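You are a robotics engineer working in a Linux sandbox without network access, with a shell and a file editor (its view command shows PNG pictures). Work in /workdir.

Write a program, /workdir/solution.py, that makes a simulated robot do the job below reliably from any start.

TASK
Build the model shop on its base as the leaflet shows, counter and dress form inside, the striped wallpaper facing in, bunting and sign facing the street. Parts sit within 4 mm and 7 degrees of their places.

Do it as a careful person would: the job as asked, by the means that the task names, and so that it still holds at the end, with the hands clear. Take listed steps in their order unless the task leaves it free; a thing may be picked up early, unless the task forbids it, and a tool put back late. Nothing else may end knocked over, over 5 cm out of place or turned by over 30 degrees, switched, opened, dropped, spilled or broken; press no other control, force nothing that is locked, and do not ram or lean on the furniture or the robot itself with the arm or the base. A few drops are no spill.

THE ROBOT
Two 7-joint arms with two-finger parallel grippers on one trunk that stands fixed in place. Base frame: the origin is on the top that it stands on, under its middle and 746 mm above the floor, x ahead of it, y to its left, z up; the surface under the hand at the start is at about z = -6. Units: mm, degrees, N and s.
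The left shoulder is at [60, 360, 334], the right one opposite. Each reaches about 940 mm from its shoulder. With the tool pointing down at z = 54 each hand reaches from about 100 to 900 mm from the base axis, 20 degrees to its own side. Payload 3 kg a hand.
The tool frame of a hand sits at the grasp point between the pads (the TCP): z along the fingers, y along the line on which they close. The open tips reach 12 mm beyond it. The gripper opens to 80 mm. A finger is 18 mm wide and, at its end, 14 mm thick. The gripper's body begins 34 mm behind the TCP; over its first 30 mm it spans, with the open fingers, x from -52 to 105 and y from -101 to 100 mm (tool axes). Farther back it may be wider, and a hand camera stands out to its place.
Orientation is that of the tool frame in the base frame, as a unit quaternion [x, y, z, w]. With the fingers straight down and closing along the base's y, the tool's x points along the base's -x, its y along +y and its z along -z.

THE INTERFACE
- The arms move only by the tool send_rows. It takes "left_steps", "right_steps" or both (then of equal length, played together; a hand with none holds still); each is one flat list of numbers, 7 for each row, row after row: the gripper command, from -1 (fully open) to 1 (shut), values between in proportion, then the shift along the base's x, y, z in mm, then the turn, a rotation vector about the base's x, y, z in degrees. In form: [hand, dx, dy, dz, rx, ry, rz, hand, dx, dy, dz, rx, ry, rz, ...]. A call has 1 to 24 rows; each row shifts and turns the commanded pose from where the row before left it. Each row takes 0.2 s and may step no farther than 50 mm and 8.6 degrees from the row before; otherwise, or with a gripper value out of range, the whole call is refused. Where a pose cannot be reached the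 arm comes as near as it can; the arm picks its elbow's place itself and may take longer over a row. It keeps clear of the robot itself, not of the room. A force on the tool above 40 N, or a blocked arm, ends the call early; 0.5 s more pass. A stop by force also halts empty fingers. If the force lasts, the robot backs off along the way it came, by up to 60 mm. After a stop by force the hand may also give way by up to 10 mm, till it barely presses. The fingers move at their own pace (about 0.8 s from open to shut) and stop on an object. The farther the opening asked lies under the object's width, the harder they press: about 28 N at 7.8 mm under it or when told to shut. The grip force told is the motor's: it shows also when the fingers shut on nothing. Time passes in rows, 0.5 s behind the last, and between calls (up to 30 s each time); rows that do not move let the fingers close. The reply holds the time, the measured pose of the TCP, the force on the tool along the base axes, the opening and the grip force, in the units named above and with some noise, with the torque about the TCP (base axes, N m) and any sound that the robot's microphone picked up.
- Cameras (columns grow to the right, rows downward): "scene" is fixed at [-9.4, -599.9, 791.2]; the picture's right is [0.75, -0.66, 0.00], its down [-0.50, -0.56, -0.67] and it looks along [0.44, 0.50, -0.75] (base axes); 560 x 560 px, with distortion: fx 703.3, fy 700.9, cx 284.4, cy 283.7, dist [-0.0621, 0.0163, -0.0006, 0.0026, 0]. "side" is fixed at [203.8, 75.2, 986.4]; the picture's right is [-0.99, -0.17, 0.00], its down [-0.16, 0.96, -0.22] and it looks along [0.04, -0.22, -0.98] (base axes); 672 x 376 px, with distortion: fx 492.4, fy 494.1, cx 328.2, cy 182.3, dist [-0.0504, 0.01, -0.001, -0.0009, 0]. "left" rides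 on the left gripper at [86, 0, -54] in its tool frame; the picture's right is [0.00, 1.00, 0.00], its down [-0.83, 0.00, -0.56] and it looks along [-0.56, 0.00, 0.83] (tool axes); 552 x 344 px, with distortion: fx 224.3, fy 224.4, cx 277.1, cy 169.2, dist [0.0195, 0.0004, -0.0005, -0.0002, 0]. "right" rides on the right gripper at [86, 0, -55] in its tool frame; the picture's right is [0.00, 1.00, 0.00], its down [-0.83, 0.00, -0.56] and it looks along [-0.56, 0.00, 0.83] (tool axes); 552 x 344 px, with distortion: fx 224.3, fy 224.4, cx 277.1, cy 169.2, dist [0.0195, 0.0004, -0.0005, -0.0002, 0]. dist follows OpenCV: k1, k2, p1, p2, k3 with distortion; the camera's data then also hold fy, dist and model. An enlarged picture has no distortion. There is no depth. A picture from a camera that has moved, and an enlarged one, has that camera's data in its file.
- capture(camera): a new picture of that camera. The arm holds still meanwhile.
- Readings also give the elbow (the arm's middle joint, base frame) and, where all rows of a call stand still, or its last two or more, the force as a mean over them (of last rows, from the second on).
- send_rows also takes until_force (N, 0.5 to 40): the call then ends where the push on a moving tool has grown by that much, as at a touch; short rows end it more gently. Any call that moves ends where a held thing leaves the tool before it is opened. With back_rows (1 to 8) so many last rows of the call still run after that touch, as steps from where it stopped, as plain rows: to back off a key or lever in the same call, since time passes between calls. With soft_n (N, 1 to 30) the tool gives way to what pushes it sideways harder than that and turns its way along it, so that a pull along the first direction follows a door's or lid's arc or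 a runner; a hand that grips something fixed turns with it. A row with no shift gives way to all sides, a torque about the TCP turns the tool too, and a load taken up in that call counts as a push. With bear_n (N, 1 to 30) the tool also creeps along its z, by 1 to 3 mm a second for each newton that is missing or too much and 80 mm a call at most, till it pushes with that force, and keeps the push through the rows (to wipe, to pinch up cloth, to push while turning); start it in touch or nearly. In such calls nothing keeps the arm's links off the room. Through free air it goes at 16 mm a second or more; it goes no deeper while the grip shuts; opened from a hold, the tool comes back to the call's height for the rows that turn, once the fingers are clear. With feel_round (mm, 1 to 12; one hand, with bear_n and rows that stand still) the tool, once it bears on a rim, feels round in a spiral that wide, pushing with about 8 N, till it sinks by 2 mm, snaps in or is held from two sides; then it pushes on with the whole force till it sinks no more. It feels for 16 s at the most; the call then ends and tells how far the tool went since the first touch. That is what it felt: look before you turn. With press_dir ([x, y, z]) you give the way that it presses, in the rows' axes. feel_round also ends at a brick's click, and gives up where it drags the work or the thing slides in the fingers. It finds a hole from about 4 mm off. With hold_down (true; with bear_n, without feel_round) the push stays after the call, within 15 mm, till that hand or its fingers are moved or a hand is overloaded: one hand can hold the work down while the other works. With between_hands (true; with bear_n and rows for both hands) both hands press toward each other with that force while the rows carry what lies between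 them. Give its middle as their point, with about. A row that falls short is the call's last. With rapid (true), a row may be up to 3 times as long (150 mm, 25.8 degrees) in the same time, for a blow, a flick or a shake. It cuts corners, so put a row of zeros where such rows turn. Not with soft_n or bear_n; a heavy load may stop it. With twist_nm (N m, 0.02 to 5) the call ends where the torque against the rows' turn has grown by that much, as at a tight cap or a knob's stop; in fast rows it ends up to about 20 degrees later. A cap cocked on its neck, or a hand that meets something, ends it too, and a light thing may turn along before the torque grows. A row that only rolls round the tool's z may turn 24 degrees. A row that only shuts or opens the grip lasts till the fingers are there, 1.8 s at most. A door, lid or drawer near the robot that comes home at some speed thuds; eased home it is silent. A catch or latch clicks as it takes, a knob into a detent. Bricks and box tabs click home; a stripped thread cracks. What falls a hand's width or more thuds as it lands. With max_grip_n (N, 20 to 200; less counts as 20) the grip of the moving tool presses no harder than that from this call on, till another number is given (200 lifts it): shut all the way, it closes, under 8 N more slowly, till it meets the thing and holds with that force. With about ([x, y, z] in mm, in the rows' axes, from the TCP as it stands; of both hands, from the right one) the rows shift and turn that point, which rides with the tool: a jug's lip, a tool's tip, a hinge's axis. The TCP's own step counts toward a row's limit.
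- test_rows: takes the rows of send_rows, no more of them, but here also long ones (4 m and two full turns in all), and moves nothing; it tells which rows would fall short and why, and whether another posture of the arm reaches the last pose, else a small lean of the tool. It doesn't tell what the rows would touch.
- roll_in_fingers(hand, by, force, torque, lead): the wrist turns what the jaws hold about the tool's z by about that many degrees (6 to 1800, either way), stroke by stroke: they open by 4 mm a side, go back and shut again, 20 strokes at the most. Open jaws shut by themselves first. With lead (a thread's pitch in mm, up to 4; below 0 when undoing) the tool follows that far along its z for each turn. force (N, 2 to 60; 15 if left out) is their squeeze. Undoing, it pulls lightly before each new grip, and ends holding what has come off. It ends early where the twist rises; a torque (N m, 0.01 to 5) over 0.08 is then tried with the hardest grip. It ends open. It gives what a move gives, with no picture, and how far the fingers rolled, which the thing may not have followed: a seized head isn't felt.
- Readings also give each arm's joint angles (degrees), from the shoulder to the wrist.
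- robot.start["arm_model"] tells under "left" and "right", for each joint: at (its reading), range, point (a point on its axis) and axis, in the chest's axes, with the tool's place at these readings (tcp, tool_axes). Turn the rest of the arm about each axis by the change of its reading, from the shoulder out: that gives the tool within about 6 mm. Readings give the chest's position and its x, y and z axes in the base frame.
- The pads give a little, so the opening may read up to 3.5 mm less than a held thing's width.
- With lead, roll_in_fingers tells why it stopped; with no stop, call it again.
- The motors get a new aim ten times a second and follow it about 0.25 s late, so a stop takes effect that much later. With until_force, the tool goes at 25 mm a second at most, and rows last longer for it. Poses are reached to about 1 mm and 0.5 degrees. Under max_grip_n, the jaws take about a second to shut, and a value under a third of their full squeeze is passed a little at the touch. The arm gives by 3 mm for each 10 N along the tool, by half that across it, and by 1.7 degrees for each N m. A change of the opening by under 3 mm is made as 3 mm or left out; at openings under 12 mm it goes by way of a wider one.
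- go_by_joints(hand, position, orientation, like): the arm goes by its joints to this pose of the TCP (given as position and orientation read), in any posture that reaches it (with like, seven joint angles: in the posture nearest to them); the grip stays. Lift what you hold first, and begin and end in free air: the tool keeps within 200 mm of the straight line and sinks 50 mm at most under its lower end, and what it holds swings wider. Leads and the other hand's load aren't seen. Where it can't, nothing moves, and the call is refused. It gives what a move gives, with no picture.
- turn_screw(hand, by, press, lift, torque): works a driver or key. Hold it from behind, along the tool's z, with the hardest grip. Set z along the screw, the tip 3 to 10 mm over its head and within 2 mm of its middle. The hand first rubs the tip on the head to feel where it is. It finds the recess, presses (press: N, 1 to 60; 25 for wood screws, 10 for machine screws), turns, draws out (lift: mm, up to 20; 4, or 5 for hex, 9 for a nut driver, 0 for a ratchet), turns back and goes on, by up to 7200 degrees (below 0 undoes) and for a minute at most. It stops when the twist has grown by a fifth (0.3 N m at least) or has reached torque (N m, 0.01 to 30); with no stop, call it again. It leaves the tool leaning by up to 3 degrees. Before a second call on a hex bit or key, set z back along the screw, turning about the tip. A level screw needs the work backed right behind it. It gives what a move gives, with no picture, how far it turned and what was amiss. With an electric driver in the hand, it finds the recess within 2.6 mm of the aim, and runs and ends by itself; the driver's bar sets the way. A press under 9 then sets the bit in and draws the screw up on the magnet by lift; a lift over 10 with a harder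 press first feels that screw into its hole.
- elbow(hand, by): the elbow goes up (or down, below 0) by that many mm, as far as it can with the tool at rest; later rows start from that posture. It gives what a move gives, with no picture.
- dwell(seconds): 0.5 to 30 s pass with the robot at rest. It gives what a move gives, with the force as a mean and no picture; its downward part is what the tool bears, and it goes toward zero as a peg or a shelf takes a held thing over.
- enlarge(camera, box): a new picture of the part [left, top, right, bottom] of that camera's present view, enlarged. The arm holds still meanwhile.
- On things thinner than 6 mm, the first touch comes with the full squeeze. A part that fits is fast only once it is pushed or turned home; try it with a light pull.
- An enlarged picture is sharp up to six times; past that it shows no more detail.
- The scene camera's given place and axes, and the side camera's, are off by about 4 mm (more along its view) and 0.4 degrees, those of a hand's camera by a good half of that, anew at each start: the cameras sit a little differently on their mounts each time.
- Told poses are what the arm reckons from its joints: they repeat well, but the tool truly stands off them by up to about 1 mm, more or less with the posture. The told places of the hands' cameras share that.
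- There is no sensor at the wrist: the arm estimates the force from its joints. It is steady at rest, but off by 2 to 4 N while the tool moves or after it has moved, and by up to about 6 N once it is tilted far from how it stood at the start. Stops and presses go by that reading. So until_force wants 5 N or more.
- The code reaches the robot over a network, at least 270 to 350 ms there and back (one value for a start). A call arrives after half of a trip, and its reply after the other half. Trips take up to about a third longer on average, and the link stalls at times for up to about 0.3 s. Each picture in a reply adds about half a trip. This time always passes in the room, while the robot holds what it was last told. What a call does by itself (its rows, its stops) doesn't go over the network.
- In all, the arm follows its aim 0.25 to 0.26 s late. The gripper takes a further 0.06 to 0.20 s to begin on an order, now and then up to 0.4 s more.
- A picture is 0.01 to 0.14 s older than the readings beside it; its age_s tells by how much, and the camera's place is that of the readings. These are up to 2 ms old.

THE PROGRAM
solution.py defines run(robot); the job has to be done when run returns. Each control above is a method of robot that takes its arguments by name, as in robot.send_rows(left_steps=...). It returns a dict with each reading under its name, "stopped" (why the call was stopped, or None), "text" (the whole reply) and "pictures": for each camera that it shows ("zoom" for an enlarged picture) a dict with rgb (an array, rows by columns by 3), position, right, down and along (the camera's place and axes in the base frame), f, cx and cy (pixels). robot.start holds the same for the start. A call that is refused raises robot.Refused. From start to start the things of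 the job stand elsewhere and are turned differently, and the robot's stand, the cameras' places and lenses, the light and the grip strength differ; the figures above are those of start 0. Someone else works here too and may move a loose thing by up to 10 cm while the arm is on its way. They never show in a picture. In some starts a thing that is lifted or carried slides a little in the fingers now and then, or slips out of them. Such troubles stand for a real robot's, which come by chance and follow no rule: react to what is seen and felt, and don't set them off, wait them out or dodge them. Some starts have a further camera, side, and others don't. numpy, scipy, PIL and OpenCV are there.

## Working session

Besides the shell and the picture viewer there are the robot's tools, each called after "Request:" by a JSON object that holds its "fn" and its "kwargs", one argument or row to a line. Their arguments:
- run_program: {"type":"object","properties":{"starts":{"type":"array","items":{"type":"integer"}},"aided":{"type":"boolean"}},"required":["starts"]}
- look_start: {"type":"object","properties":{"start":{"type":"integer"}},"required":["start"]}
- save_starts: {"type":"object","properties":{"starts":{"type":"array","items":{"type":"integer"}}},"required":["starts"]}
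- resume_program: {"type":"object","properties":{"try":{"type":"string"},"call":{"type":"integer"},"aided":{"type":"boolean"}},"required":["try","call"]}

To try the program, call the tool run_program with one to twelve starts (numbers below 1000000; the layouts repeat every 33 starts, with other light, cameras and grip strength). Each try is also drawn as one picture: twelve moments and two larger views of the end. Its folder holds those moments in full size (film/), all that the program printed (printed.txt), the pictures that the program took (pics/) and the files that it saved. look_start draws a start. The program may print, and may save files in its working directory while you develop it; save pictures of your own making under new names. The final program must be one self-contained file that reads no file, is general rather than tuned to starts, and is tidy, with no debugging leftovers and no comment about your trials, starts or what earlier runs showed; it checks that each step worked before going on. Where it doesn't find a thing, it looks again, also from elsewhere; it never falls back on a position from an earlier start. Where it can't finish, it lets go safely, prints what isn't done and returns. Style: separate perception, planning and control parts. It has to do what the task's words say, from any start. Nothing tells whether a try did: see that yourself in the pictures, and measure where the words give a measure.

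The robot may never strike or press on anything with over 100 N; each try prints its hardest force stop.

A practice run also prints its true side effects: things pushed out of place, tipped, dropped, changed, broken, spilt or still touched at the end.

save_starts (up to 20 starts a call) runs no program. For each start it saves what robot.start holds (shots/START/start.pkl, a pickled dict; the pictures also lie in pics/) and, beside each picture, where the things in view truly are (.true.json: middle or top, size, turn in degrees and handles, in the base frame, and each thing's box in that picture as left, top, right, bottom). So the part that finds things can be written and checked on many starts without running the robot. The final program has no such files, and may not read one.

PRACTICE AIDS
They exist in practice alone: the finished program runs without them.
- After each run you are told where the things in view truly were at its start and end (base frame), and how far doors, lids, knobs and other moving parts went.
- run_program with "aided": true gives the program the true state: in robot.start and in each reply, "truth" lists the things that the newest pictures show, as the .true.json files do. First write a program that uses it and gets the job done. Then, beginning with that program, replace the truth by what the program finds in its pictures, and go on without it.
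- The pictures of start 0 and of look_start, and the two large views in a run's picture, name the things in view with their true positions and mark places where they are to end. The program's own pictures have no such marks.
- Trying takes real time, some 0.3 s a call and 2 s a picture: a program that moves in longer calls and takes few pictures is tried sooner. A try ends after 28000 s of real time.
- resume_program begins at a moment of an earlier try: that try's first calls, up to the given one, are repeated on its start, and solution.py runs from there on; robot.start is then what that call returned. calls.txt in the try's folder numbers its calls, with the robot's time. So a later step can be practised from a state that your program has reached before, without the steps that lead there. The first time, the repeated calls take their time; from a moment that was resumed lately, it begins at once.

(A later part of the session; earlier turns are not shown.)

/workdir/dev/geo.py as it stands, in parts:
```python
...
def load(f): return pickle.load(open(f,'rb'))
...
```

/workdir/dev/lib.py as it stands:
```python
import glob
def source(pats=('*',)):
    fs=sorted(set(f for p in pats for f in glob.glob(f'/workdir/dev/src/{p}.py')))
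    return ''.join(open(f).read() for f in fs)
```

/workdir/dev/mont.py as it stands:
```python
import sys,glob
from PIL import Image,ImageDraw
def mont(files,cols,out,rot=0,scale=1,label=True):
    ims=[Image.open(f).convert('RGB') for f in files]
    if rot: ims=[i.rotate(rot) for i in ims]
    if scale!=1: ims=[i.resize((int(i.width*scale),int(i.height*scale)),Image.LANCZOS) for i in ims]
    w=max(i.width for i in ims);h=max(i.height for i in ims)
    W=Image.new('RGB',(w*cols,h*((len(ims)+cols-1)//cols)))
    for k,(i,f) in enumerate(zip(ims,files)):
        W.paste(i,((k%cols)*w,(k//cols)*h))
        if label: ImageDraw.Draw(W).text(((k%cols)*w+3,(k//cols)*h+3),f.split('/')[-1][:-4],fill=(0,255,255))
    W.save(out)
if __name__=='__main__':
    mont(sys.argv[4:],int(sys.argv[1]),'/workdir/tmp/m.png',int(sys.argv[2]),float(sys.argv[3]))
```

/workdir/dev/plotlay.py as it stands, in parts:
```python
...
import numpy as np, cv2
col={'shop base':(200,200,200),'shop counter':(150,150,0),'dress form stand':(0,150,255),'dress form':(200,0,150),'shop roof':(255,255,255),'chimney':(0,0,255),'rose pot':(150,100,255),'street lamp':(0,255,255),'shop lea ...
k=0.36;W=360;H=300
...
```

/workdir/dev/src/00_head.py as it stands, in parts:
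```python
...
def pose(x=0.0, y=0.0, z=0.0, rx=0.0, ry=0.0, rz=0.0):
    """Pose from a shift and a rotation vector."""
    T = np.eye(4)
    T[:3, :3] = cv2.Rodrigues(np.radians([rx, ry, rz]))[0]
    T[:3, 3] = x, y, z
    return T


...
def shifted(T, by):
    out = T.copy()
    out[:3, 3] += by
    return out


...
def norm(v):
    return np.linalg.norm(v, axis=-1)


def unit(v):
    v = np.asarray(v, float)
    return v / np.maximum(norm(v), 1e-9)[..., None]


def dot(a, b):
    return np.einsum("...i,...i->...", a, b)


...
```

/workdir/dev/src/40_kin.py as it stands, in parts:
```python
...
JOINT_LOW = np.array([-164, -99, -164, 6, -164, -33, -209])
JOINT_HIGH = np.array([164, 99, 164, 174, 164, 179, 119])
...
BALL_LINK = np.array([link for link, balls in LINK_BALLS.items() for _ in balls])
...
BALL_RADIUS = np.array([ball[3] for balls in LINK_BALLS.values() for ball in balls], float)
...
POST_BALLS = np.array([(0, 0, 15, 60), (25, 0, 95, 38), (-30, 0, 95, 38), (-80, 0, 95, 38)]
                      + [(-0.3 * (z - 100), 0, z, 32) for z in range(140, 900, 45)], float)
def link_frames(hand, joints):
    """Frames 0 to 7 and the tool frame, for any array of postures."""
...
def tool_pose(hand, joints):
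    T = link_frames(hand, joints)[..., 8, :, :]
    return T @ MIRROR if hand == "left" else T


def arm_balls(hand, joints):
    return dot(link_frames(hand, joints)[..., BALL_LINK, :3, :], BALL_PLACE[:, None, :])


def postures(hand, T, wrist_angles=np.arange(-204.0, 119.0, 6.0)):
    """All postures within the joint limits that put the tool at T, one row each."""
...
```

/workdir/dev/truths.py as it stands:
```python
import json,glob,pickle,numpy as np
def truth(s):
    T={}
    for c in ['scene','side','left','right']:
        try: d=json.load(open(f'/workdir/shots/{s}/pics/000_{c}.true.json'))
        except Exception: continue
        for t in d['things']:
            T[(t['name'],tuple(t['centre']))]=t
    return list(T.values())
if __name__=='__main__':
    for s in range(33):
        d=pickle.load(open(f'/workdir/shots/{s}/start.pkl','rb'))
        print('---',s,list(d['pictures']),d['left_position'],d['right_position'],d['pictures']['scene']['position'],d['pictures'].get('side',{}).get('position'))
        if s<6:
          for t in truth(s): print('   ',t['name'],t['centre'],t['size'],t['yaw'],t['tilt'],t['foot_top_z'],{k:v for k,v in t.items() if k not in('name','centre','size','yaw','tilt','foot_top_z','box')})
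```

View /workdir/tmp/m.png

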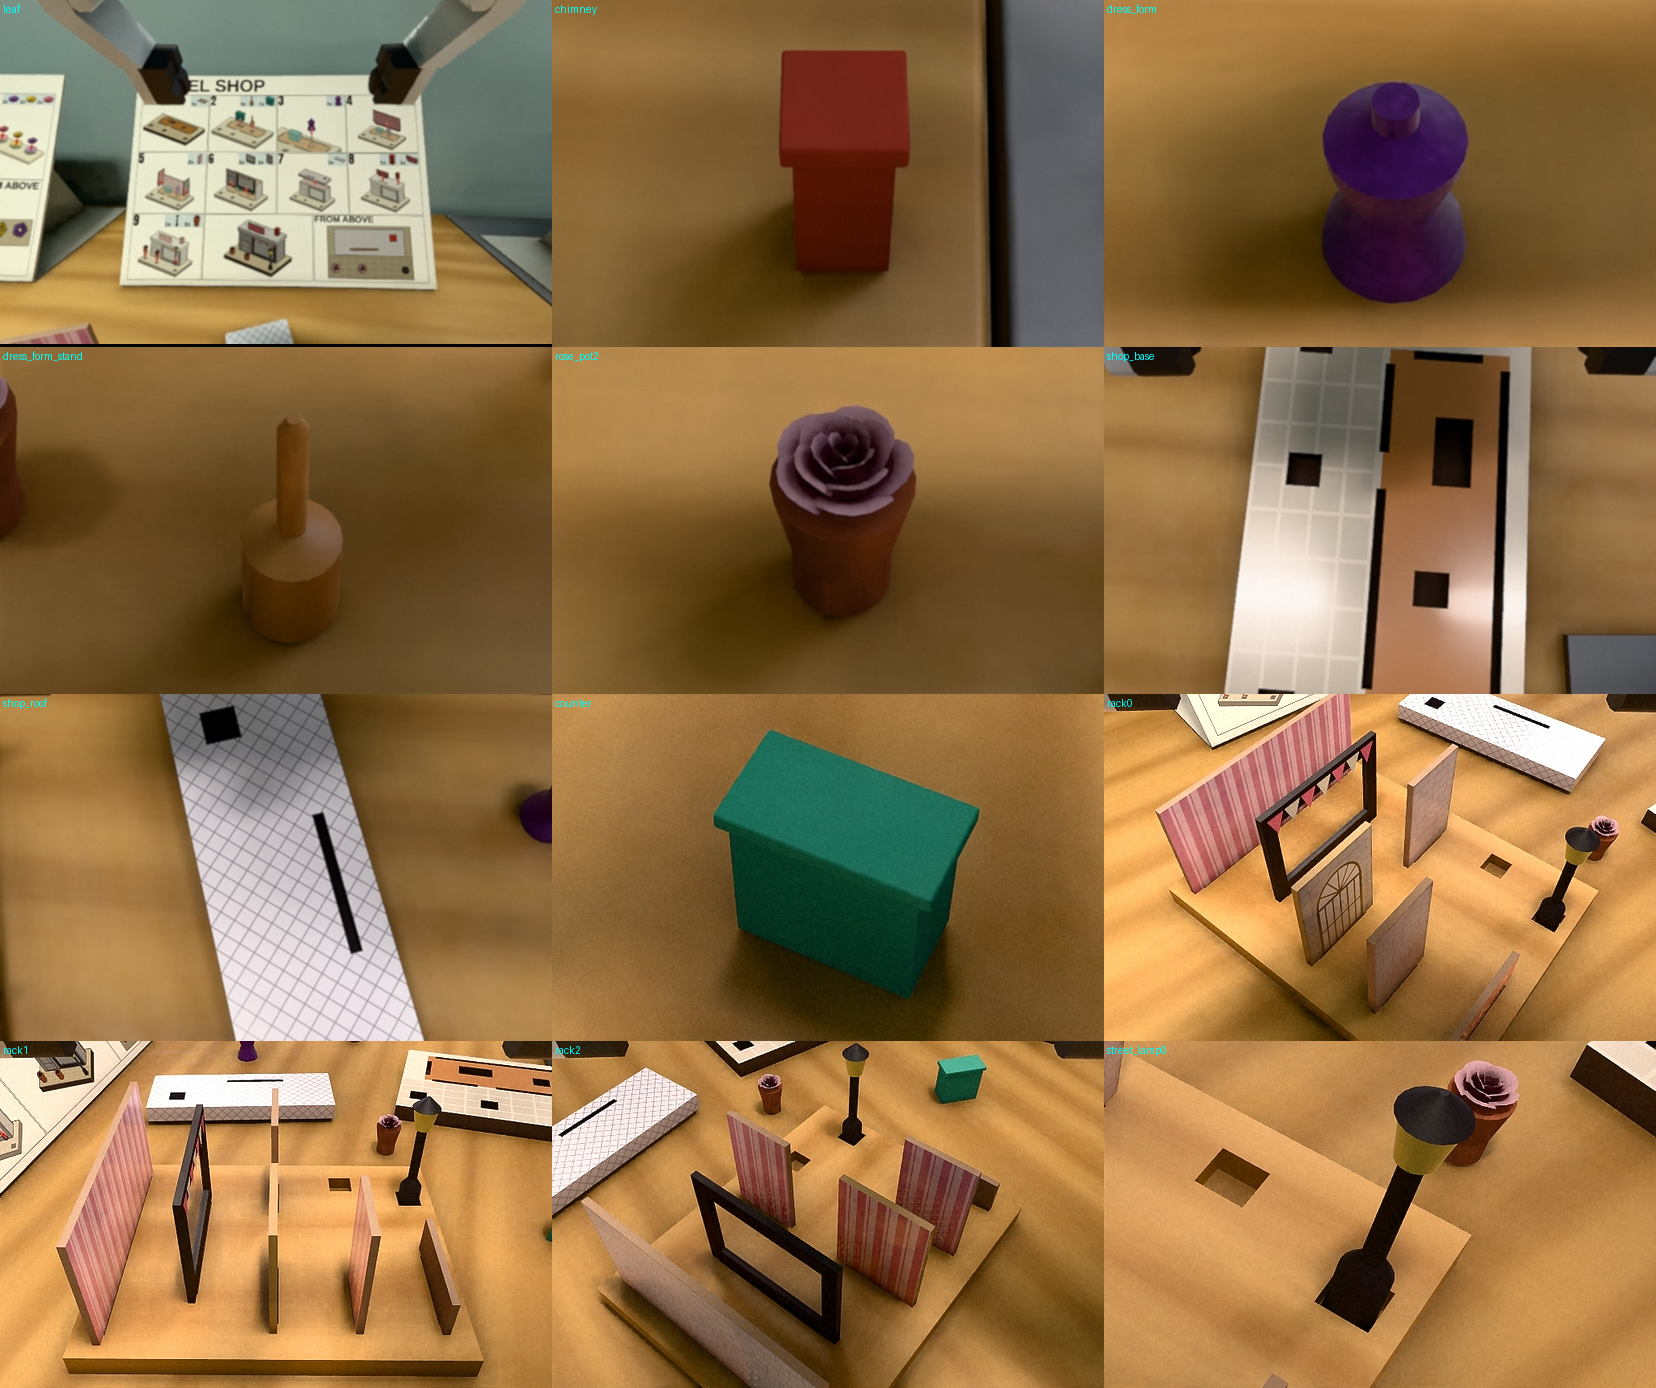

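```bash
cd /workdir && python3 -c "
import sys;sys.path.insert(0,'dev')
from truths import *
for s in range(33):
    T=truth(s)
    d=pickle.load(open(f'/workdir/shots/{s}/start.pkl','rb'))
    b=[t for t in T if t['name']=='shop base']
    l=[t for t in T if t['name']=='shop leaflet']
    print(s,len(T),[ (t['centre'],t['size'],t['yaw']) for t in l],[(t['centre'][:2],t['yaw'],t['size'][0]) for t in b],d['left_position'],d['right_position'])
"; python3 dev/mont.py 4 180 0.75 shots/{1,2,3,5,8,16,19,22}/pics/000_{left,right}.png
```

```text
0 16 [([692.0, -119.0, 122.0], [405.0, 185.0, 256.0], -91.0)] [([209.0, -181.0], 176.0, 203.0)] [583.6, 80.8, 316.2] [445.9, -338.7, 332.8]
1 16 [] [([267.0, -363.0], -80.0, 179.0)] [535.8, -75.5, 257.3] [69.1, -779.8, 342.7]
2 16 [([618.0, -216.0, 122.0], [418.0, 192.0, 264.0], -91.0)] [([239.0, -171.0], -89.0, 192.0)] [642.7, -80.7, 268.9] [424.2, -530.4, 336.8]
3 16 [] [([289.0, -184.0], -91.0, 193.0)] [573.1, -48.5, 303.1] [333.1, -471.2, 274.7]
4 16 [] [([155.0, -94.0], 171.0, 206.0)] [551.5, -3.6, 319.4] [424.5, -477.6, 289.6]
5 16 [([579.0, -205.0, 123.0], [406.0, 186.0, 256.0], -91.0)] [([162.0, -187.0], -33.0, 181.0)] [553.0, -86.5, 333.8] [402.0, -520.8, 319.8]
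6 16 [([665.0, -269.0, 119.0], [394.0, 180.0, 249.0], -87.0)] [([322.0, -328.0], -88.0, 188.0)] [553.6, -86.0, 340.5] [436.3, -510.7, 331.8]
7 16 [] [([308.0, -145.0], -16.0, 197.0)] [634.9, -9.4, 321.8] [396.8, -498.8, 244.3]
8 16 [([584.0, -224.0, 118.0], [388.0, 178.0, 245.0], -89.0)] [([274.0, -200.0], -74.0, 183.0)] [552.2, -91.9, 324.8] [366.8, -562.5, 319.0]
9 16 [([711.0, -301.0, 115.0], [394.0, 181.0, 249.0], -86.0)] [([363.0, -320.0], -86.0, 200.0)] [667.5, -13.3, 259.0] [360.8, -453.9, 328.8]
10 16 [] [([272.0, -303.0], 161.0, 181.0)] [583.7, -69.1, 341.4] [391.7, -443.7, 239.0]
11 16 [] [([349.0, -192.0], -85.0, 196.0)] [547.5, -99.6, 324.1] [431.2, -499.5, 289.0]
12 16 [] [([341.0, -212.0], -74.0, 182.0)] [554.0, -78.5, 336.7] [394.5, -513.7, 301.2]
13 16 [([669.0, -75.0, 122.0], [399.0, 183.0, 252.0], -83.0)] [([321.0, -118.0], -88.0, 192.0)] [549.4, 47.8, 332.1] [464.5, -467.9, 342.6]
14 16 [] [([334.0, -286.0], -88.0, 186.0)] [527.2, -75.8, 310.5] [459.0, -495.8, 265.7]
15 16 [([633.0, -49.0, 128.0], [408.0, 187.0, 258.0], -96.0)] [([257.0, -104.0], -178.0, 189.0)] [552.2, 1.0, 252.9] [449.2, -499.9, 254.7]
16 16 [] [([243.0, -352.0], -15.0, 182.0)] [599.8, -44.8, 335.0] [390.1, -547.5, 323.2]
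17 16 [] [([270.0, -328.0], -99.0, 186.0)] [521.0, -49.2, 253.9] [403.5, -545.5, 281.0]
18 16 [([677.0, -159.0, 128.0], [412.0, 189.0, 260.0], -90.0)] [([183.0, -159.0], 162.0, 176.0)] [635.9, 11.3, 340.2] [482.1, -476.7, 331.7]
19 16 [([627.0, -420.0, 127.0], [411.0, 188.0, 260.0], -90.0)] [([286.0, -427.0], -97.0, 187.0)] [552.1, -107.1, 333.2] [391.9, -523.3, 271.4]
20 16 [([688.0, -105.0, 121.0], [411.0, 188.0, 259.0], -91.0)] [([223.0, -132.0], 48.0, 184.0)] [575.4, 9.2, 240.1] [458.7, -517.6, 245.3]
21 16 [] [([341.0, -133.0], -94.0, 192.0)] [606.0, -34.5, 333.8] [486.6, -462.9, 264.5]
22 16 [([637.0, -143.0, 123.0], [401.0, 184.0, 253.0], -86.0)] [([310.0, -141.0], -97.0, 179.0)] [597.2, 19.5, 263.3] [442.0, -505.5, 343.0]
23 16 [] [([186.0, -192.0], -164.0, 203.0)] [536.3, 12.7, 290.3] [502.0, -461.5, 314.1]
24 16 [] [([301.0, -247.0], -89.0, 196.0)] [580.9, -32.0, 239.6] [349.0, -515.0, 294.9]
25 16 [([675.0, -78.0, 129.0], [410.0, 188.0, 259.0], -87.0)] [([165.0, -135.0], 173.0, 177.0)] [526.5, -97.2, 279.7] [393.8, -480.0, 258.3]
26 16 [([641.0, -240.0, 123.0], [405.0, 186.0, 256.0], -94.0)] [([180.0, -155.0], -75.0, 195.0)] [628.5, -107.5, 238.4] [435.3, -546.6, 343.4]
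27 16 [] [([285.0, -164.0], -94.0, 195.0)] [616.4, -23.3, 340.0] [398.4, -499.6, 282.3]
28 16 [] [([239.0, -374.0], 173.0, 193.0)] [534.2, -88.0, 244.3] [378.1, -577.4, 291.8]
29 16 [] [([315.0, -215.0], -93.0, 203.0)] [558.4, -51.5, 323.4] [485.0, -499.7, 271.5]
30 16 [([697.0, -118.0, 124.0], [411.0, 189.0, 260.0], -84.0)] [([329.0, -118.0], -75.0, 193.0)] [555.6, 3.9, 250.5] [488.0, -466.1, 324.3]
31 16 [([658.0, -241.0, 130.0], [418.0, 192.0, 264.0], -94.0)] [([283.0, -195.0], -103.0, 198.0)] [559.1, -97.7, 277.1] [415.5, -528.4, 281.5]
32 16 [([647.0, -148.0, 124.0], [400.0, 183.0, 253.0], -88.0)] [([285.0, -138.0], 91.0, 181.0)] [552.7, -108.9, 344.7] [421.3, -516.3, 344.7]
```

View /workdir/tmp/m.png

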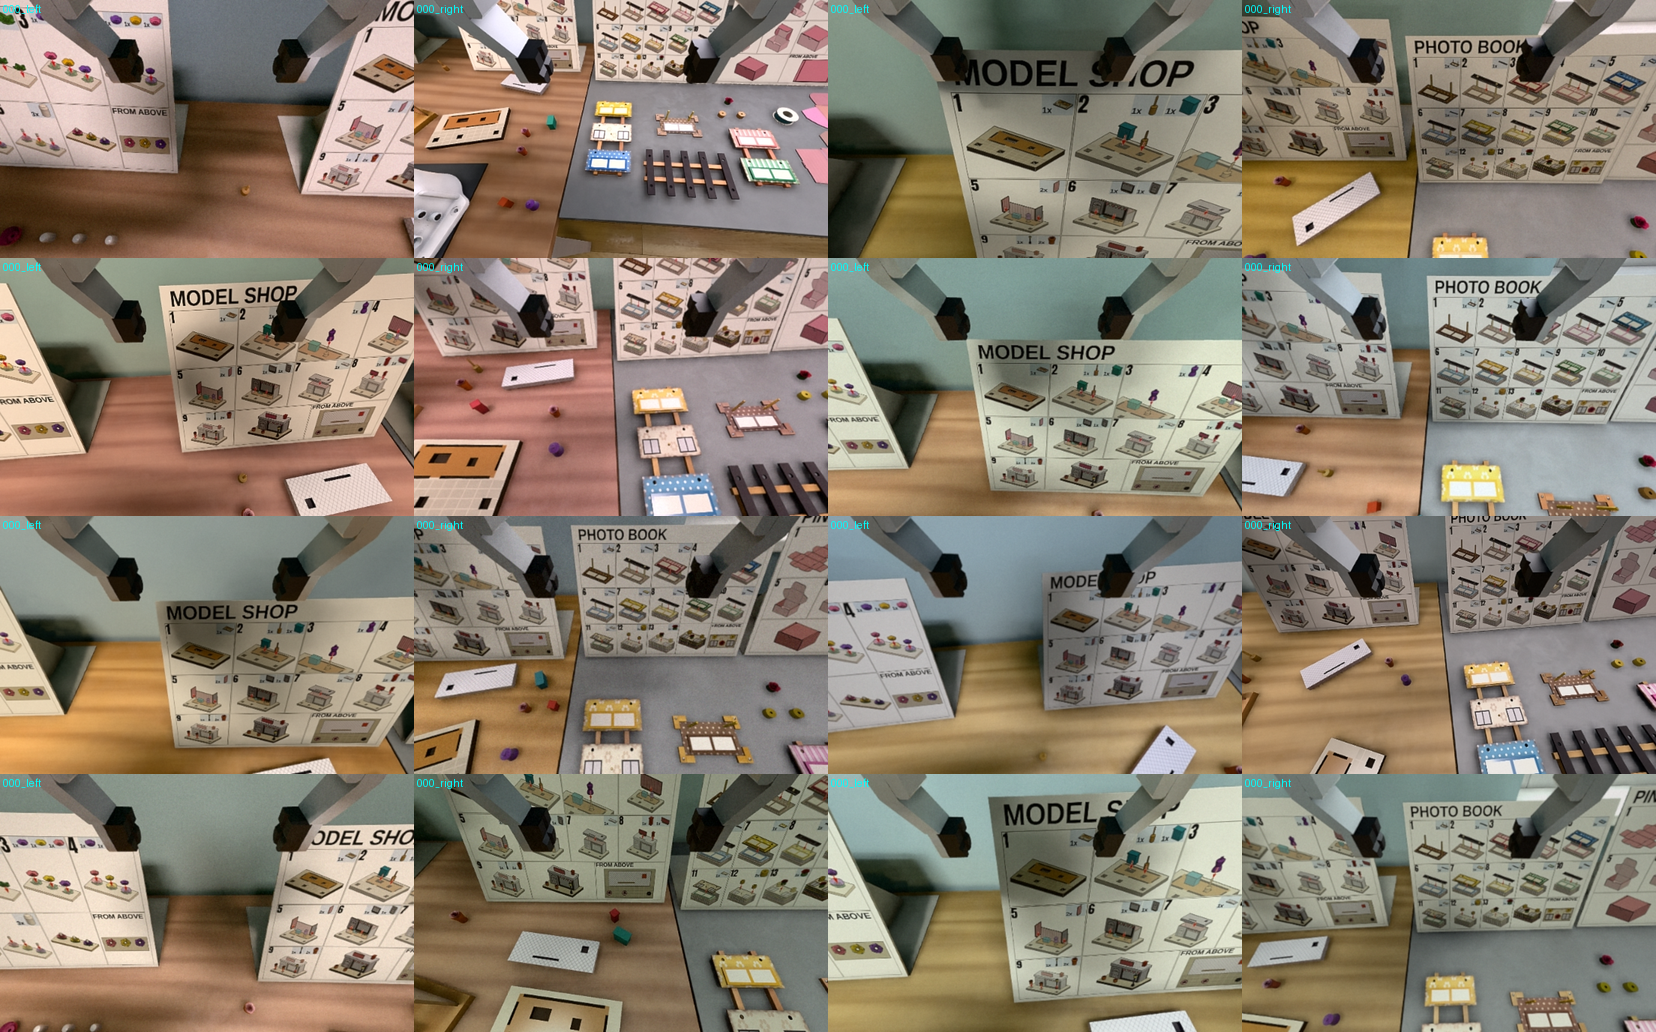

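```bash
cd /workdir && cat >> dev/src/00_head.py <<'EOF'
@dataclass
class Boxes:
    """Blocks, given by the poses of their middles and their half sizes."""
    poses: np.ndarray
    halves: np.ndarray

    @staticmethod
    def spanning(*spans):
        """Blocks from (x0, x1, y0, y1, z0, z1)."""
        ends = np.reshape(spans, (-1, 3, 2)).astype(float)
        poses = np.tile(np.eye(4), (len(ends), 1, 1))
        poses[:, :3, 3] = ends.mean(2)
        return Boxes(poses, np.ptp(ends, axis=2) / 2)

    def __add__(self, other):
        return Boxes(np.concatenate([self.poses, other.poses]), np.concatenate([self.halves, other.halves]))

    def moved(self, T):
        return Boxes(T @ self.poses, self.halves)

    def local(self, points):
        """Points in the frame of each block: (..., block, 3)."""
        turns, middles = self.poses[:, :3, :3], self.poses[:, :3, 3]
        return np.tensordot(points, turns, (-1, 1)) - np.einsum("bi,bij->bj", middles, turns)

    def distances(self, points):
        return norm(np.maximum(np.abs(self.local(points)) - self.halves, 0))

    def gaps(self, poses, halves):
        """Least distance from these blocks to each of the given ones; below 0 where they overlap."""
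        bound = self.distances(poses[:, :3, 3]) - norm(halves)[:, None]
        theirs, mine = np.nonzero(bound < 40)
        back = self.poses[mine, :3, :3].transpose(0, 2, 1)
        turn = back @ poses[theirs, :3, :3]
        offset = dot(back, (poses[theirs, :3, 3] - self.poses[mine, :3, 3])[:, None])
        own, other = np.broadcast_to(np.eye(3), turn.shape), turn.transpose(0, 2, 1)
        crossed = np.cross(own[:, :, None], other[:, None] + 1e-6).reshape(-1, 9, 3)
        axes = unit(np.concatenate([own, other, crossed], 1))
        apart = (np.abs(dot(axes, offset[:, None])) - dot(np.abs(axes), self.halves[mine, None])
                 - dot(np.abs(axes @ turn), halves[theirs, None]))
        bound[theirs, mine] = np.maximum(bound[theirs, mine], apart.max(1))
        return bound.min(1, initial=1e3)

    def hide(self, eye, points, pad=0.0):
        """Which of the points these blocks, grown by pad, hide from the eye."""
        start, ends, halves = self.local(eye), self.local(points), self.halves + pad
        with np.errstate(divide="ignore", invalid="ignore"):
            a, b = (-halves - start) / (ends - start), (halves - start) / (ends - start)
        enter, leave = np.minimum(a, b).max(-1), np.maximum(a, b).min(-1)
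        return ((enter < leave) & (enter < 1) & (enter > 0)).any(-1)


EOF
cat > dev/src/10_kit.py <<'EOF'
# =============================================================================
# The kit, at its nominal size
# =============================================================================

TAB = 8.5
HOLE_DEPTH = 9.0
WALL_HEIGHT = 70.0
BASE_HEIGHT = 14.0
RACK_HEIGHT = 14.0


class Shape:
    """A solid of stacked rings: circles (radius, z) or rectangles (half length, half width, z).

    holes are the dark rectangles (x, y, length, width) in its top.
    """

    def __init__(self, profile, holes=()):
        self.round = len(profile[0]) == 2
        if self.round:
            angles = np.radians(np.arange(0, 360, 15))
            ring = np.c_[np.cos(angles), np.sin(angles)]
            profile = [(r, r, z) for r, z in profile]
        else:
            ring = np.array([(1, 1), (-1, 1), (-1, -1), (1, -1)])
        self.profile, self.holes = np.array(profile, float), holes
        self.rings = np.array([np.c_[ring * (hx, hy), np.full(len(ring), z)] for hx, hy, z in profile])
        self.bottom, self.top = self.profile[[0, -1], 2]
        self.half = self.profile[:, :2].max(0)


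def panel(length, tab_length, height=WALL_HEIGHT):
    tab, half = tab_length / 2, length / 2
    return Shape([(tab, 1.8, 0), (tab, 1.8, TAB), (half, 2, TAB), (half, 2, TAB + height)])


BASE = Shape([(95, 58, -BASE_HEIGHT), (95, 58, 0)], holes=[
    (0, 47, 136, 4), (-73, 22, 4, 30), (73, 22, 4, 30), (-48, -3, 40, 4), (28, -3, 80, 4),
    (-30, 26, 30, 16), (28, 20, 14, 14), (-78, -36, 14, 14), (-18, -36, 14, 14), (78, -38, 14, 14)])
RACK = Shape([(82.5, 105, -RACK_HEIGHT), (82.5, 105, 0)])
ROOF = Shape([(68, 21, 0), (71, 23, 5), (79, 29, 5), (79, 29, 18)], holes=[(-12, -16, 50, 4), (54, 10, 13, 13)])
COUNTER = Shape([(15, 8, 0), (15, 8, 28.5), (17, 9, 28.5), (17, 9, 31.5)])
CHIMNEY = Shape([(6.5, 6.5, 0), (6.5, 6.5, 29), (8, 8, 29), (8, 8, 32.5)])
STAND = Shape([(7, 0), (7, 17), (2.2, 20), (2.2, 42), (1, 43.5)])
FORM = Shape([(9.5, 0), (6.5, 13), (9.5, 25), (3, 29), (3, 33)])
POT = Shape([(7, 0), (7, 10), (9.5, 21), (9.5, 25), (8, 30.5)])
LAMP = Shape([(7, 0), (7, 20), (2.5, 25), (2.5, 66), (4.5, 66), (6.5, 78), (8.5, 78), (1, 85.5)])


@dataclass(eq=False)
class Thing:
    """A thing on the table; its frame lies at its foot, that of a board in its top."""
    name: str
    shape: Shape
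    pose: np.ndarray = None
    scale: float = 1.0

    def at(self, x=0.0, y=0.0, z=0.0, yaw=0.0):
        """Pose of a place that is given in this thing's nominal measures."""
        return self.pose @ pose(*np.multiply((x, y, z), self.scale), rz=yaw)

    def box(self):
        (hx, hy), shape = self.shape.half, self.shape
        return Boxes.spanning(self.scale * np.array([-hx, hx, -hy, hy, shape.bottom, shape.top]))


@dataclass(eq=False)
class Part(Thing):
    """A part of the shop.

    seat: x, y and z of its foot on the thing named in support.
    turns: the turns about its upright at which it is seated rightly.
    holds: (x, z, closing direction, width) of the places where the pads may take it.
    racked: x and y of its place in the rack.
    """
    support: str = "base"
    seat: tuple = ()
    turns: tuple = (0,)
    holds: tuple = ()
    racked: tuple = None
    placed: bool = False


def kit_parts():
    """The parts in the order of the leaflet's steps."""
    def wall(name, shape, x, y, turn, racked, support="base", z=0.0, offsets=(0,)):
        holds = [(offset, shape.top - 8, 90, 4) for offset in offsets]
        return Part(name, shape, support=support, seat=(x, y, z - TAB), turns=(turn,), holds=holds, racked=racked)

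    def turned(name, shape, seat, height, width, support="base", racked=None):
        return Part(name, shape, support=support, seat=seat, turns=tuple(range(0, 360, 15)), racked=racked,
                    holds=[(0, height, direction, width) for direction in range(0, 180, 15)])

    return [
        turned("stand", STAND, (28, 20, -HOLE_DEPTH), 24, 14),
        Part("counter", COUNTER, seat=(-30, 26, -HOLE_DEPTH), turns=(0, 180), holds=[(0, 28, 90, 18), (0, 28, 0, 34)]),
        turned("dress form", FORM, (0, 0, 20), 24, 19, support="stand"),
        wall("long wall", panel(150, 136), 0, 47, 0, (0, 90), offsets=(0, -25, 25)),
        wall("left wall", panel(44, 30), -73, 22, -90, (-45, -45)),
        wall("right wall", panel(44, 30), 73, 22, 90, (45, 0)),
        wall("window", panel(94, 80), 28, -3, 0, (0, 45), offsets=(0, -20, 20)),
        wall("gate", panel(54, 40), -48, -3, 0, (-40, 0)),
        Part("roof", ROOF, seat=(0, 22, WALL_HEIGHT - 5), holds=[(x, 15, 90, 58) for x in (0, -20, 20)]),
        Part("chimney", CHIMNEY, support="roof", seat=(54, 10, ROOF.top - HOLE_DEPTH), turns=(0, 90, 180, 270),
             holds=[(0, 29, 0, 16), (0, 29, 90, 16)]),
        wall("sign", panel(64, 50, 24), -12, -16, 0, (-35, -90), support="roof", z=ROOF.top),
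        turned("lamp", LAMP, (78, -38, -HOLE_DEPTH), 76, 17, racked=(45, -90)),
        turned("left pot", POT, (-78, -36, -HOLE_DEPTH), 26, 19),
        turned("middle pot", POT, (-18, -36, -HOLE_DEPTH), 26, 19),
    ]


EOF
cat > dev/src/45_space.py <<'EOF'
# =============================================================================
# Planning: free space
# =============================================================================

OTHER = {"left": "right", "right": "left"}
CAMERA_TILT = 34.2
CAMERA_IN_TOOL = np.array([86.0, 0.0, -54.5])
HAND_BODY = (Boxes.spanning((-21, 21, -95, 95, -45, -34), (-21, 21, -102, 102, -112, -45), (-45, 45, -45, 45, -150, -100),
                            (-52, -20, -17, 17, -84, -46), (20, 80, -8, 8, -100, -68))
             + Boxes.spanning((-13, 13, -17, 17, -26, 0)).moved(pose(*CAMERA_IN_TOOL, ry=-CAMERA_TILT) @ pose(x=-1, z=1)))
MOVING_BALLS = (BALL_LINK >= 2) & (BALL_LINK <= 6)
EASY_POSTURE = np.array([0.0, 0.0, 0.0, 120.0, 0.0, 60.0, -45.0])
JOINT_WEIGHT = np.array([1.5, 2.0, 1.2, 1.2, 0.7, 0.7, 0.3])
# Postures in which an arm waits, turned away from the work, while the other one moves.
RESTS = np.array([[-70, -15, -10, 115, 0, 80, -45], [0, -15, -80, 115, -15, 70, -45],
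                  [40, -25, -115, 115, -25, 55, -45], [-35, -20, -50, 115, -15, 80, -45]], float)


def hand_boxes(opening, spare=0.0):
    """The hand in its tool frame; the fingers also cover the spare opening."""
    inner, outer = opening / 2, (opening + spare) / 2
    fingers = [(-half, half, side * inner, side * (outer + thick), z0, z1) for side in (-1, 1)
               for half, thick, z0, z1 in ((9.2, 14.5, -9, 10.5), (10.5, 21, -20, -9), (10.5, 27, -35, -20))]
    return Boxes.spanning(*fingers) + HAND_BODY


def tool_frame(heading, lean=0.0):
    """The fingers point down and then lean toward the heading, which is where the camera looks."""
    return pose(rz=heading) @ pose(ry=180 - lean)


def strain(joints):
    """How awkward postures are: far from the easy one, or near the end of a joint's travel."""
    room = np.minimum(joints - JOINT_LOW - (0, 0, 0, 25, 0, 0, 0), JOINT_HIGH - (0, 0, 0, -8, 0, 25, 0) - joints)
    return ((np.maximum(25 - room, 0) / 10) ** 2).sum(-1) + (((joints - EASY_POSTURE) / 100) ** 2) @ JOINT_WEIGHT / 2


def travel(a, b):
    return norm((np.asarray(a) - b) * JOINT_WEIGHT)


def ball_gap(centres, radii, others, other_radii):
    squares = dot(centres, centres)[..., None] + dot(others, others)[..., None, :] - 2 * centres @ others.swapaxes(-1, -2)
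    return (np.sqrt(np.maximum(squares, 0)) - radii[:, None] - other_radii).min((-1, -2))


class Space:
    """The free space of one arm while the other stands still."""

    def __init__(self, hand, obstacles, other_joints, tool):
        self.hand, self.obstacles, self.tool = hand, obstacles, tool
        self.other = arm_balls(OTHER[hand], other_joints)

    def tool_gap(self, T):
        """Distance from the hand and its load to the room, for any array of tool poses."""
        poses = T[..., None, :, :] @ self.tool.poses
        halves = np.broadcast_to(self.tool.halves, poses.shape[:-2] + (3,))
        return self.obstacles.gaps(poses.reshape(-1, 4, 4), halves.reshape(-1, 3)).reshape(poses.shape[:-2]).min(-1)

    def arm_gap(self, joints):
        """Room that postures leave beyond the margins to the robot itself and to the things."""
        balls = arm_balls(self.hand, joints)
        outer, inner = BALL_LINK >= 5, BALL_LINK <= 2
        free, links = balls[..., BALL_LINK >= 2, :], balls[..., MOVING_BALLS, :]
        radii = BALL_RADIUS[BALL_LINK >= 2]
        return np.min([
            ball_gap(balls[..., outer, :], BALL_RADIUS[outer], balls[..., inner, :], BALL_RADIUS[inner]) - 22,
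            ball_gap(free, radii, self.other, BALL_RADIUS) - 20,
            ball_gap(free, radii, POST_BALLS[:, :3], POST_BALLS[:, 3]) - 10,
            (self.obstacles.distances(links).min(-1) - BALL_RADIUS[MOVING_BALLS]).min(-1) - 25], 0)

    def gap(self, joints, margin=25.0):
        T = tool_pose(self.hand, joints)
        loaded = (T[..., None, :, :] @ self.tool.poses[len(HAND_BODY.poses) + 6:])[..., :3, 3]
        gaps = [self.arm_gap(joints), self.tool_gap(T) - margin]
        if loaded.size:
            robot = np.concatenate([self.other, POST_BALLS[:, :3], arm_balls(self.hand, EASY_POSTURE)[BALL_LINK == 0]])
            radii = np.concatenate([BALL_RADIUS, POST_BALLS[:, 3], BALL_RADIUS[BALL_LINK == 0]])
            gaps.append(ball_gap(loaded, 0.7 * norm(self.tool.halves[-1:]), robot, radii))
        return np.min(gaps, 0)

    def best_posture(self, poses, near=None):
        """(cost, posture at the first pose) to run through the poses in straight lines, or None."""
        chain = first = postures(self.hand, poses[0])
        costs = np.zeros(len(first))
        for T in poses:
            if not len(first):
                return None
            options = postures(self.hand, T)
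            if not len(options):
                return None
            steps = travel(chain[:, None], options)
            chain = options[steps.argmin(1)]
            costs = np.maximum(costs, strain(chain))
            keep = (steps.min(1) < 75) & (costs < 9)
            first, chain, costs = first[keep], chain[keep], costs[keep]
            gaps = self.arm_gap(chain)
            costs = np.maximum(costs, strain(chain) + np.maximum(25 - gaps, 0) / 15)
            first, chain, costs = first[gaps > 0], chain[gaps > 0], costs[gaps > 0]
        if not len(first):
            return None
        if near is not None:
            costs = costs + travel(first, near) / 500
        return costs.min(), first[costs.argmin()]

    def route(self, start, goal, seed=0):
        """Postures that lead from start to goal in straight joint moves, or None."""
        least = min(0.0, self.gap(np.array([start, goal])).min() - 1)

        def passes(a, b):
            return self.gap(np.linspace(a, b, int(travel(a, b) / 4) + 2)).min() >= least

        if passes(start, goal):
            return [goal]
        random = np.random.default_rng(seed)
        reached = [[], []]
        for spread in (15, 25, 40, 40, 60, 60):
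            vias = start + random.uniform(size=(150, 1)) * (goal - start) + random.normal(0, spread, (150, 7))
            vias = np.clip(vias, JOINT_LOW + 25, JOINT_HIGH - 15)
            vias = vias[(self.gap(vias) > 10) & (tool_pose(self.hand, vias)[:, 0, 3] > -50)]
            for via in vias[np.argsort(travel(vias, start) + travel(vias, goal))][:25]:
                ends = [passes(start, via), passes(via, goal)]
                if all(ends):
                    return [via, goal]
                if any(ends):
                    reached[ends.index(True)].append(via)
        for a, b in sorted(itertools.product(*reached), key=lambda pair: travel(*pair))[:100]:
            if passes(a, b):
                return [a, b, goal]
        return None


EOF
cat > dev/feas.py <<'EOF'
import sys,time,pickle;sys.path.insert(0,'/workdir/dev')
from lib import source
from truths import truth
exec(source(['00*','10*','40*','45*']))
for r in RESTS: print(r,tool_pose('right',r)[:3,3].round(),tool_pose('right',r)[:3,2].round(2),arm_balls('right',r).min(0).round(),arm_balls('right',r).max(0).round())
EOF
python3 dev/feas.py
```

```text
[-70. -15. -10. 115.   0.  80. -45.] [ 140. -832.  466.] [ 0.04  0.01 -1.  ] [ -20. -896.   30.] [ 194. -298.  730.]
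[  0. -15. -80. 115. -15.  70. -45.] [ 105. -897.  366.] [ 0.01  0.03 -1.  ] [ -65. -966.   30.] [ 156. -285.  694.]
[  40.  -25. -115.  115.  -25.   55.  -45.] [ 170. -941.  254.] [ 0.04 -0.02 -1.  ] [  -73. -1014.    30.] [ 201. -303.  634.]
[-35. -20. -50. 115. -15.  80. -45.] [  38. -850.  442.] [ 0.    0.03 -1.  ] [ -81. -915.   30.] [ 103. -299.  715.]
```

```bash
cd /workdir && cat > dev/feas.py <<'EOF'
import sys,time,pickle;sys.path.insert(0,'/workdir/dev')
from lib import source
from truths import truth
exec(source(['00*','10*','40*','45*']))
np.set_printoptions(suppress=True,linewidth=150)
for s in range(33):
    d=pickle.load(open(f'/workdir/shots/{s}/start.pkl','rb'))
    print(s,d['pictures']['scene']['position'],d['pictures'].get('side',{}).get('position'),end=' | ' if s%2==0 else '\n')
print()
for p in [(130,-770,380),(250,-720,380)]:
  T=shifted(tool_frame(-45),p); P=postures('right',T,np.arange(-204,119,1.))
  for q1 in (-80,-40,0,40):
    c=np.abs(P[:,0]-q1)+strain(P)*3; q=P[c.argmin()]; print(p,q.round(),strain(q).round(1),link_frames('right',q)[4,:3,3].round())
EOF
python3 dev/feas.py; python3 dev/mont.py 4 0 0.72 shots/{1,2,4,9,16,19,26,28}/pics/000_scene.png
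```

```text
0 [  -9.4 -599.9  791.2] [203.8  75.2 986.4] | 1 [ 494.6 -905.9  927.3] [ 18.8 387.7 667.7]
2 [483.6 512.  655.5] [   3.5 -598.7  847.4] | 3 [462.2 479.3 629.5] [ 185.2 -103.   974. ]
4 [-119.9  369.2  783.6] [ 143.9 -229.3 1037. ] | 5 [-85.4 325.4 798.3] [  55.8 -246.1 1014.7]
6 [  29.6 -934.2  780.9] [ 202.  -158.3 1081.3] | 7 [-55.9 332.1 712.7] [  40.9  119.5 1282.7]
8 [-47.5 235.2 776.9] [ 365.3 -312.8  990.1] | 9 [ 185.3 -994.9  588.7] [ 386.1 -166.8 1028.7]
10 [-169.4  362.  1042.7] [ 203.1 -557.6 1316.4] | 11 [-68.7 135.2 832.7] [ 472.9 -386.   953.1]
12 [-10.  271.7 767.9] [ 177.6 -250.2 1006.4] | 13 [-90.6 270.2 910.6] [ 124.9 -319.3 1038.8]
14 [ 150.8 -904.9  603.9] [ 125.5 -142.4  969.5] | 15 [617.1 472.  755.7] [  23.2 -140.4 1023.9]
16 [-200.2  148.6  721.8] [  61.4 -101.5 1341.9] | 17 [-106.9  354.2  704.6] [  53.4   36.6 1351.2]
18 [  77.8 -888.4  590.5] [  34.7 -254.9 1002.9] | 19 [ 133.6 -941.   750.1] [  -31.2 -1455.8   460.1]
20 [ 712.9 -534.3  816.2] [ 85.3 -29.  990.4] | 21 [  43.1 -762.4  596.5] [144.1 -28.7 952.7]
22 [ 151.5 -880.8  585.6] [ 242.6 -224.8 1016.5] | 23 [ 227.3 -879.4  684.8] [  8.9 -76.8 993.5]
24 [-51.7 298.9 728.5] [ 277.5 -159.2 1008.5] | 25 [-228.7  241.1  777.1] [ -73.8 -210.7 1352.1]
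26 [593.8 536.8 598.2] [ 125.9   -4.3 1034.6] | 27 [527.9 439.4 687.6] [ 176.2 -118.8  979.7]
28 [-38.7 249.7 746. ] [-104.3  -38.7 1277. ] | 29 [-33.7 206.8 832.6] [ 370.8 -227.5 1003.1]
30 [  98.  -795.2  754.2] [ -59.9 -195.8 1011.5] | 31 [-55.9 337.7 797.7] [ 134.8 -304.1 1019.3]
32 [ 173.1 -709.   840.3] [  81.2  -93.6 1021.8] | 
(130, -770, 380) [-79. -25.  -1. 137.  -0.  68. -35.] 0.6 [  48. -302.  655.]
(130, -770, 380) [-41. -31. -34. 137. -18.  71. -20.] 0.3 [ -48. -328.  640.]
(130, -770, 380) [  0. -63. -58. 133. -49.  93.   7.] 0.8 [-201. -432.  516.]
(130, -770, 380) [  40.   41. -131.  135.   31.   77.  -62.] 1.4 [ 229. -301.  607.]
(250, -720, 380) [-80. -28.  16. 138.   8.  69. -24.] 0.6 [  69. -280.  651.]
(250, -720, 380) [-41. -28. -19. 138.  -9.  69.  -9.] 0.3 [ -19. -327.  649.]
(250, -720, 380) [ -0. -45. -50. 136. -33.  79.  12.] 0.5 [-126. -422.  595.]
(250, -720, 380) [  41.   61. -124.  134.   47.   90.  -58.] 1.5 [ 298. -247.  527.]
```

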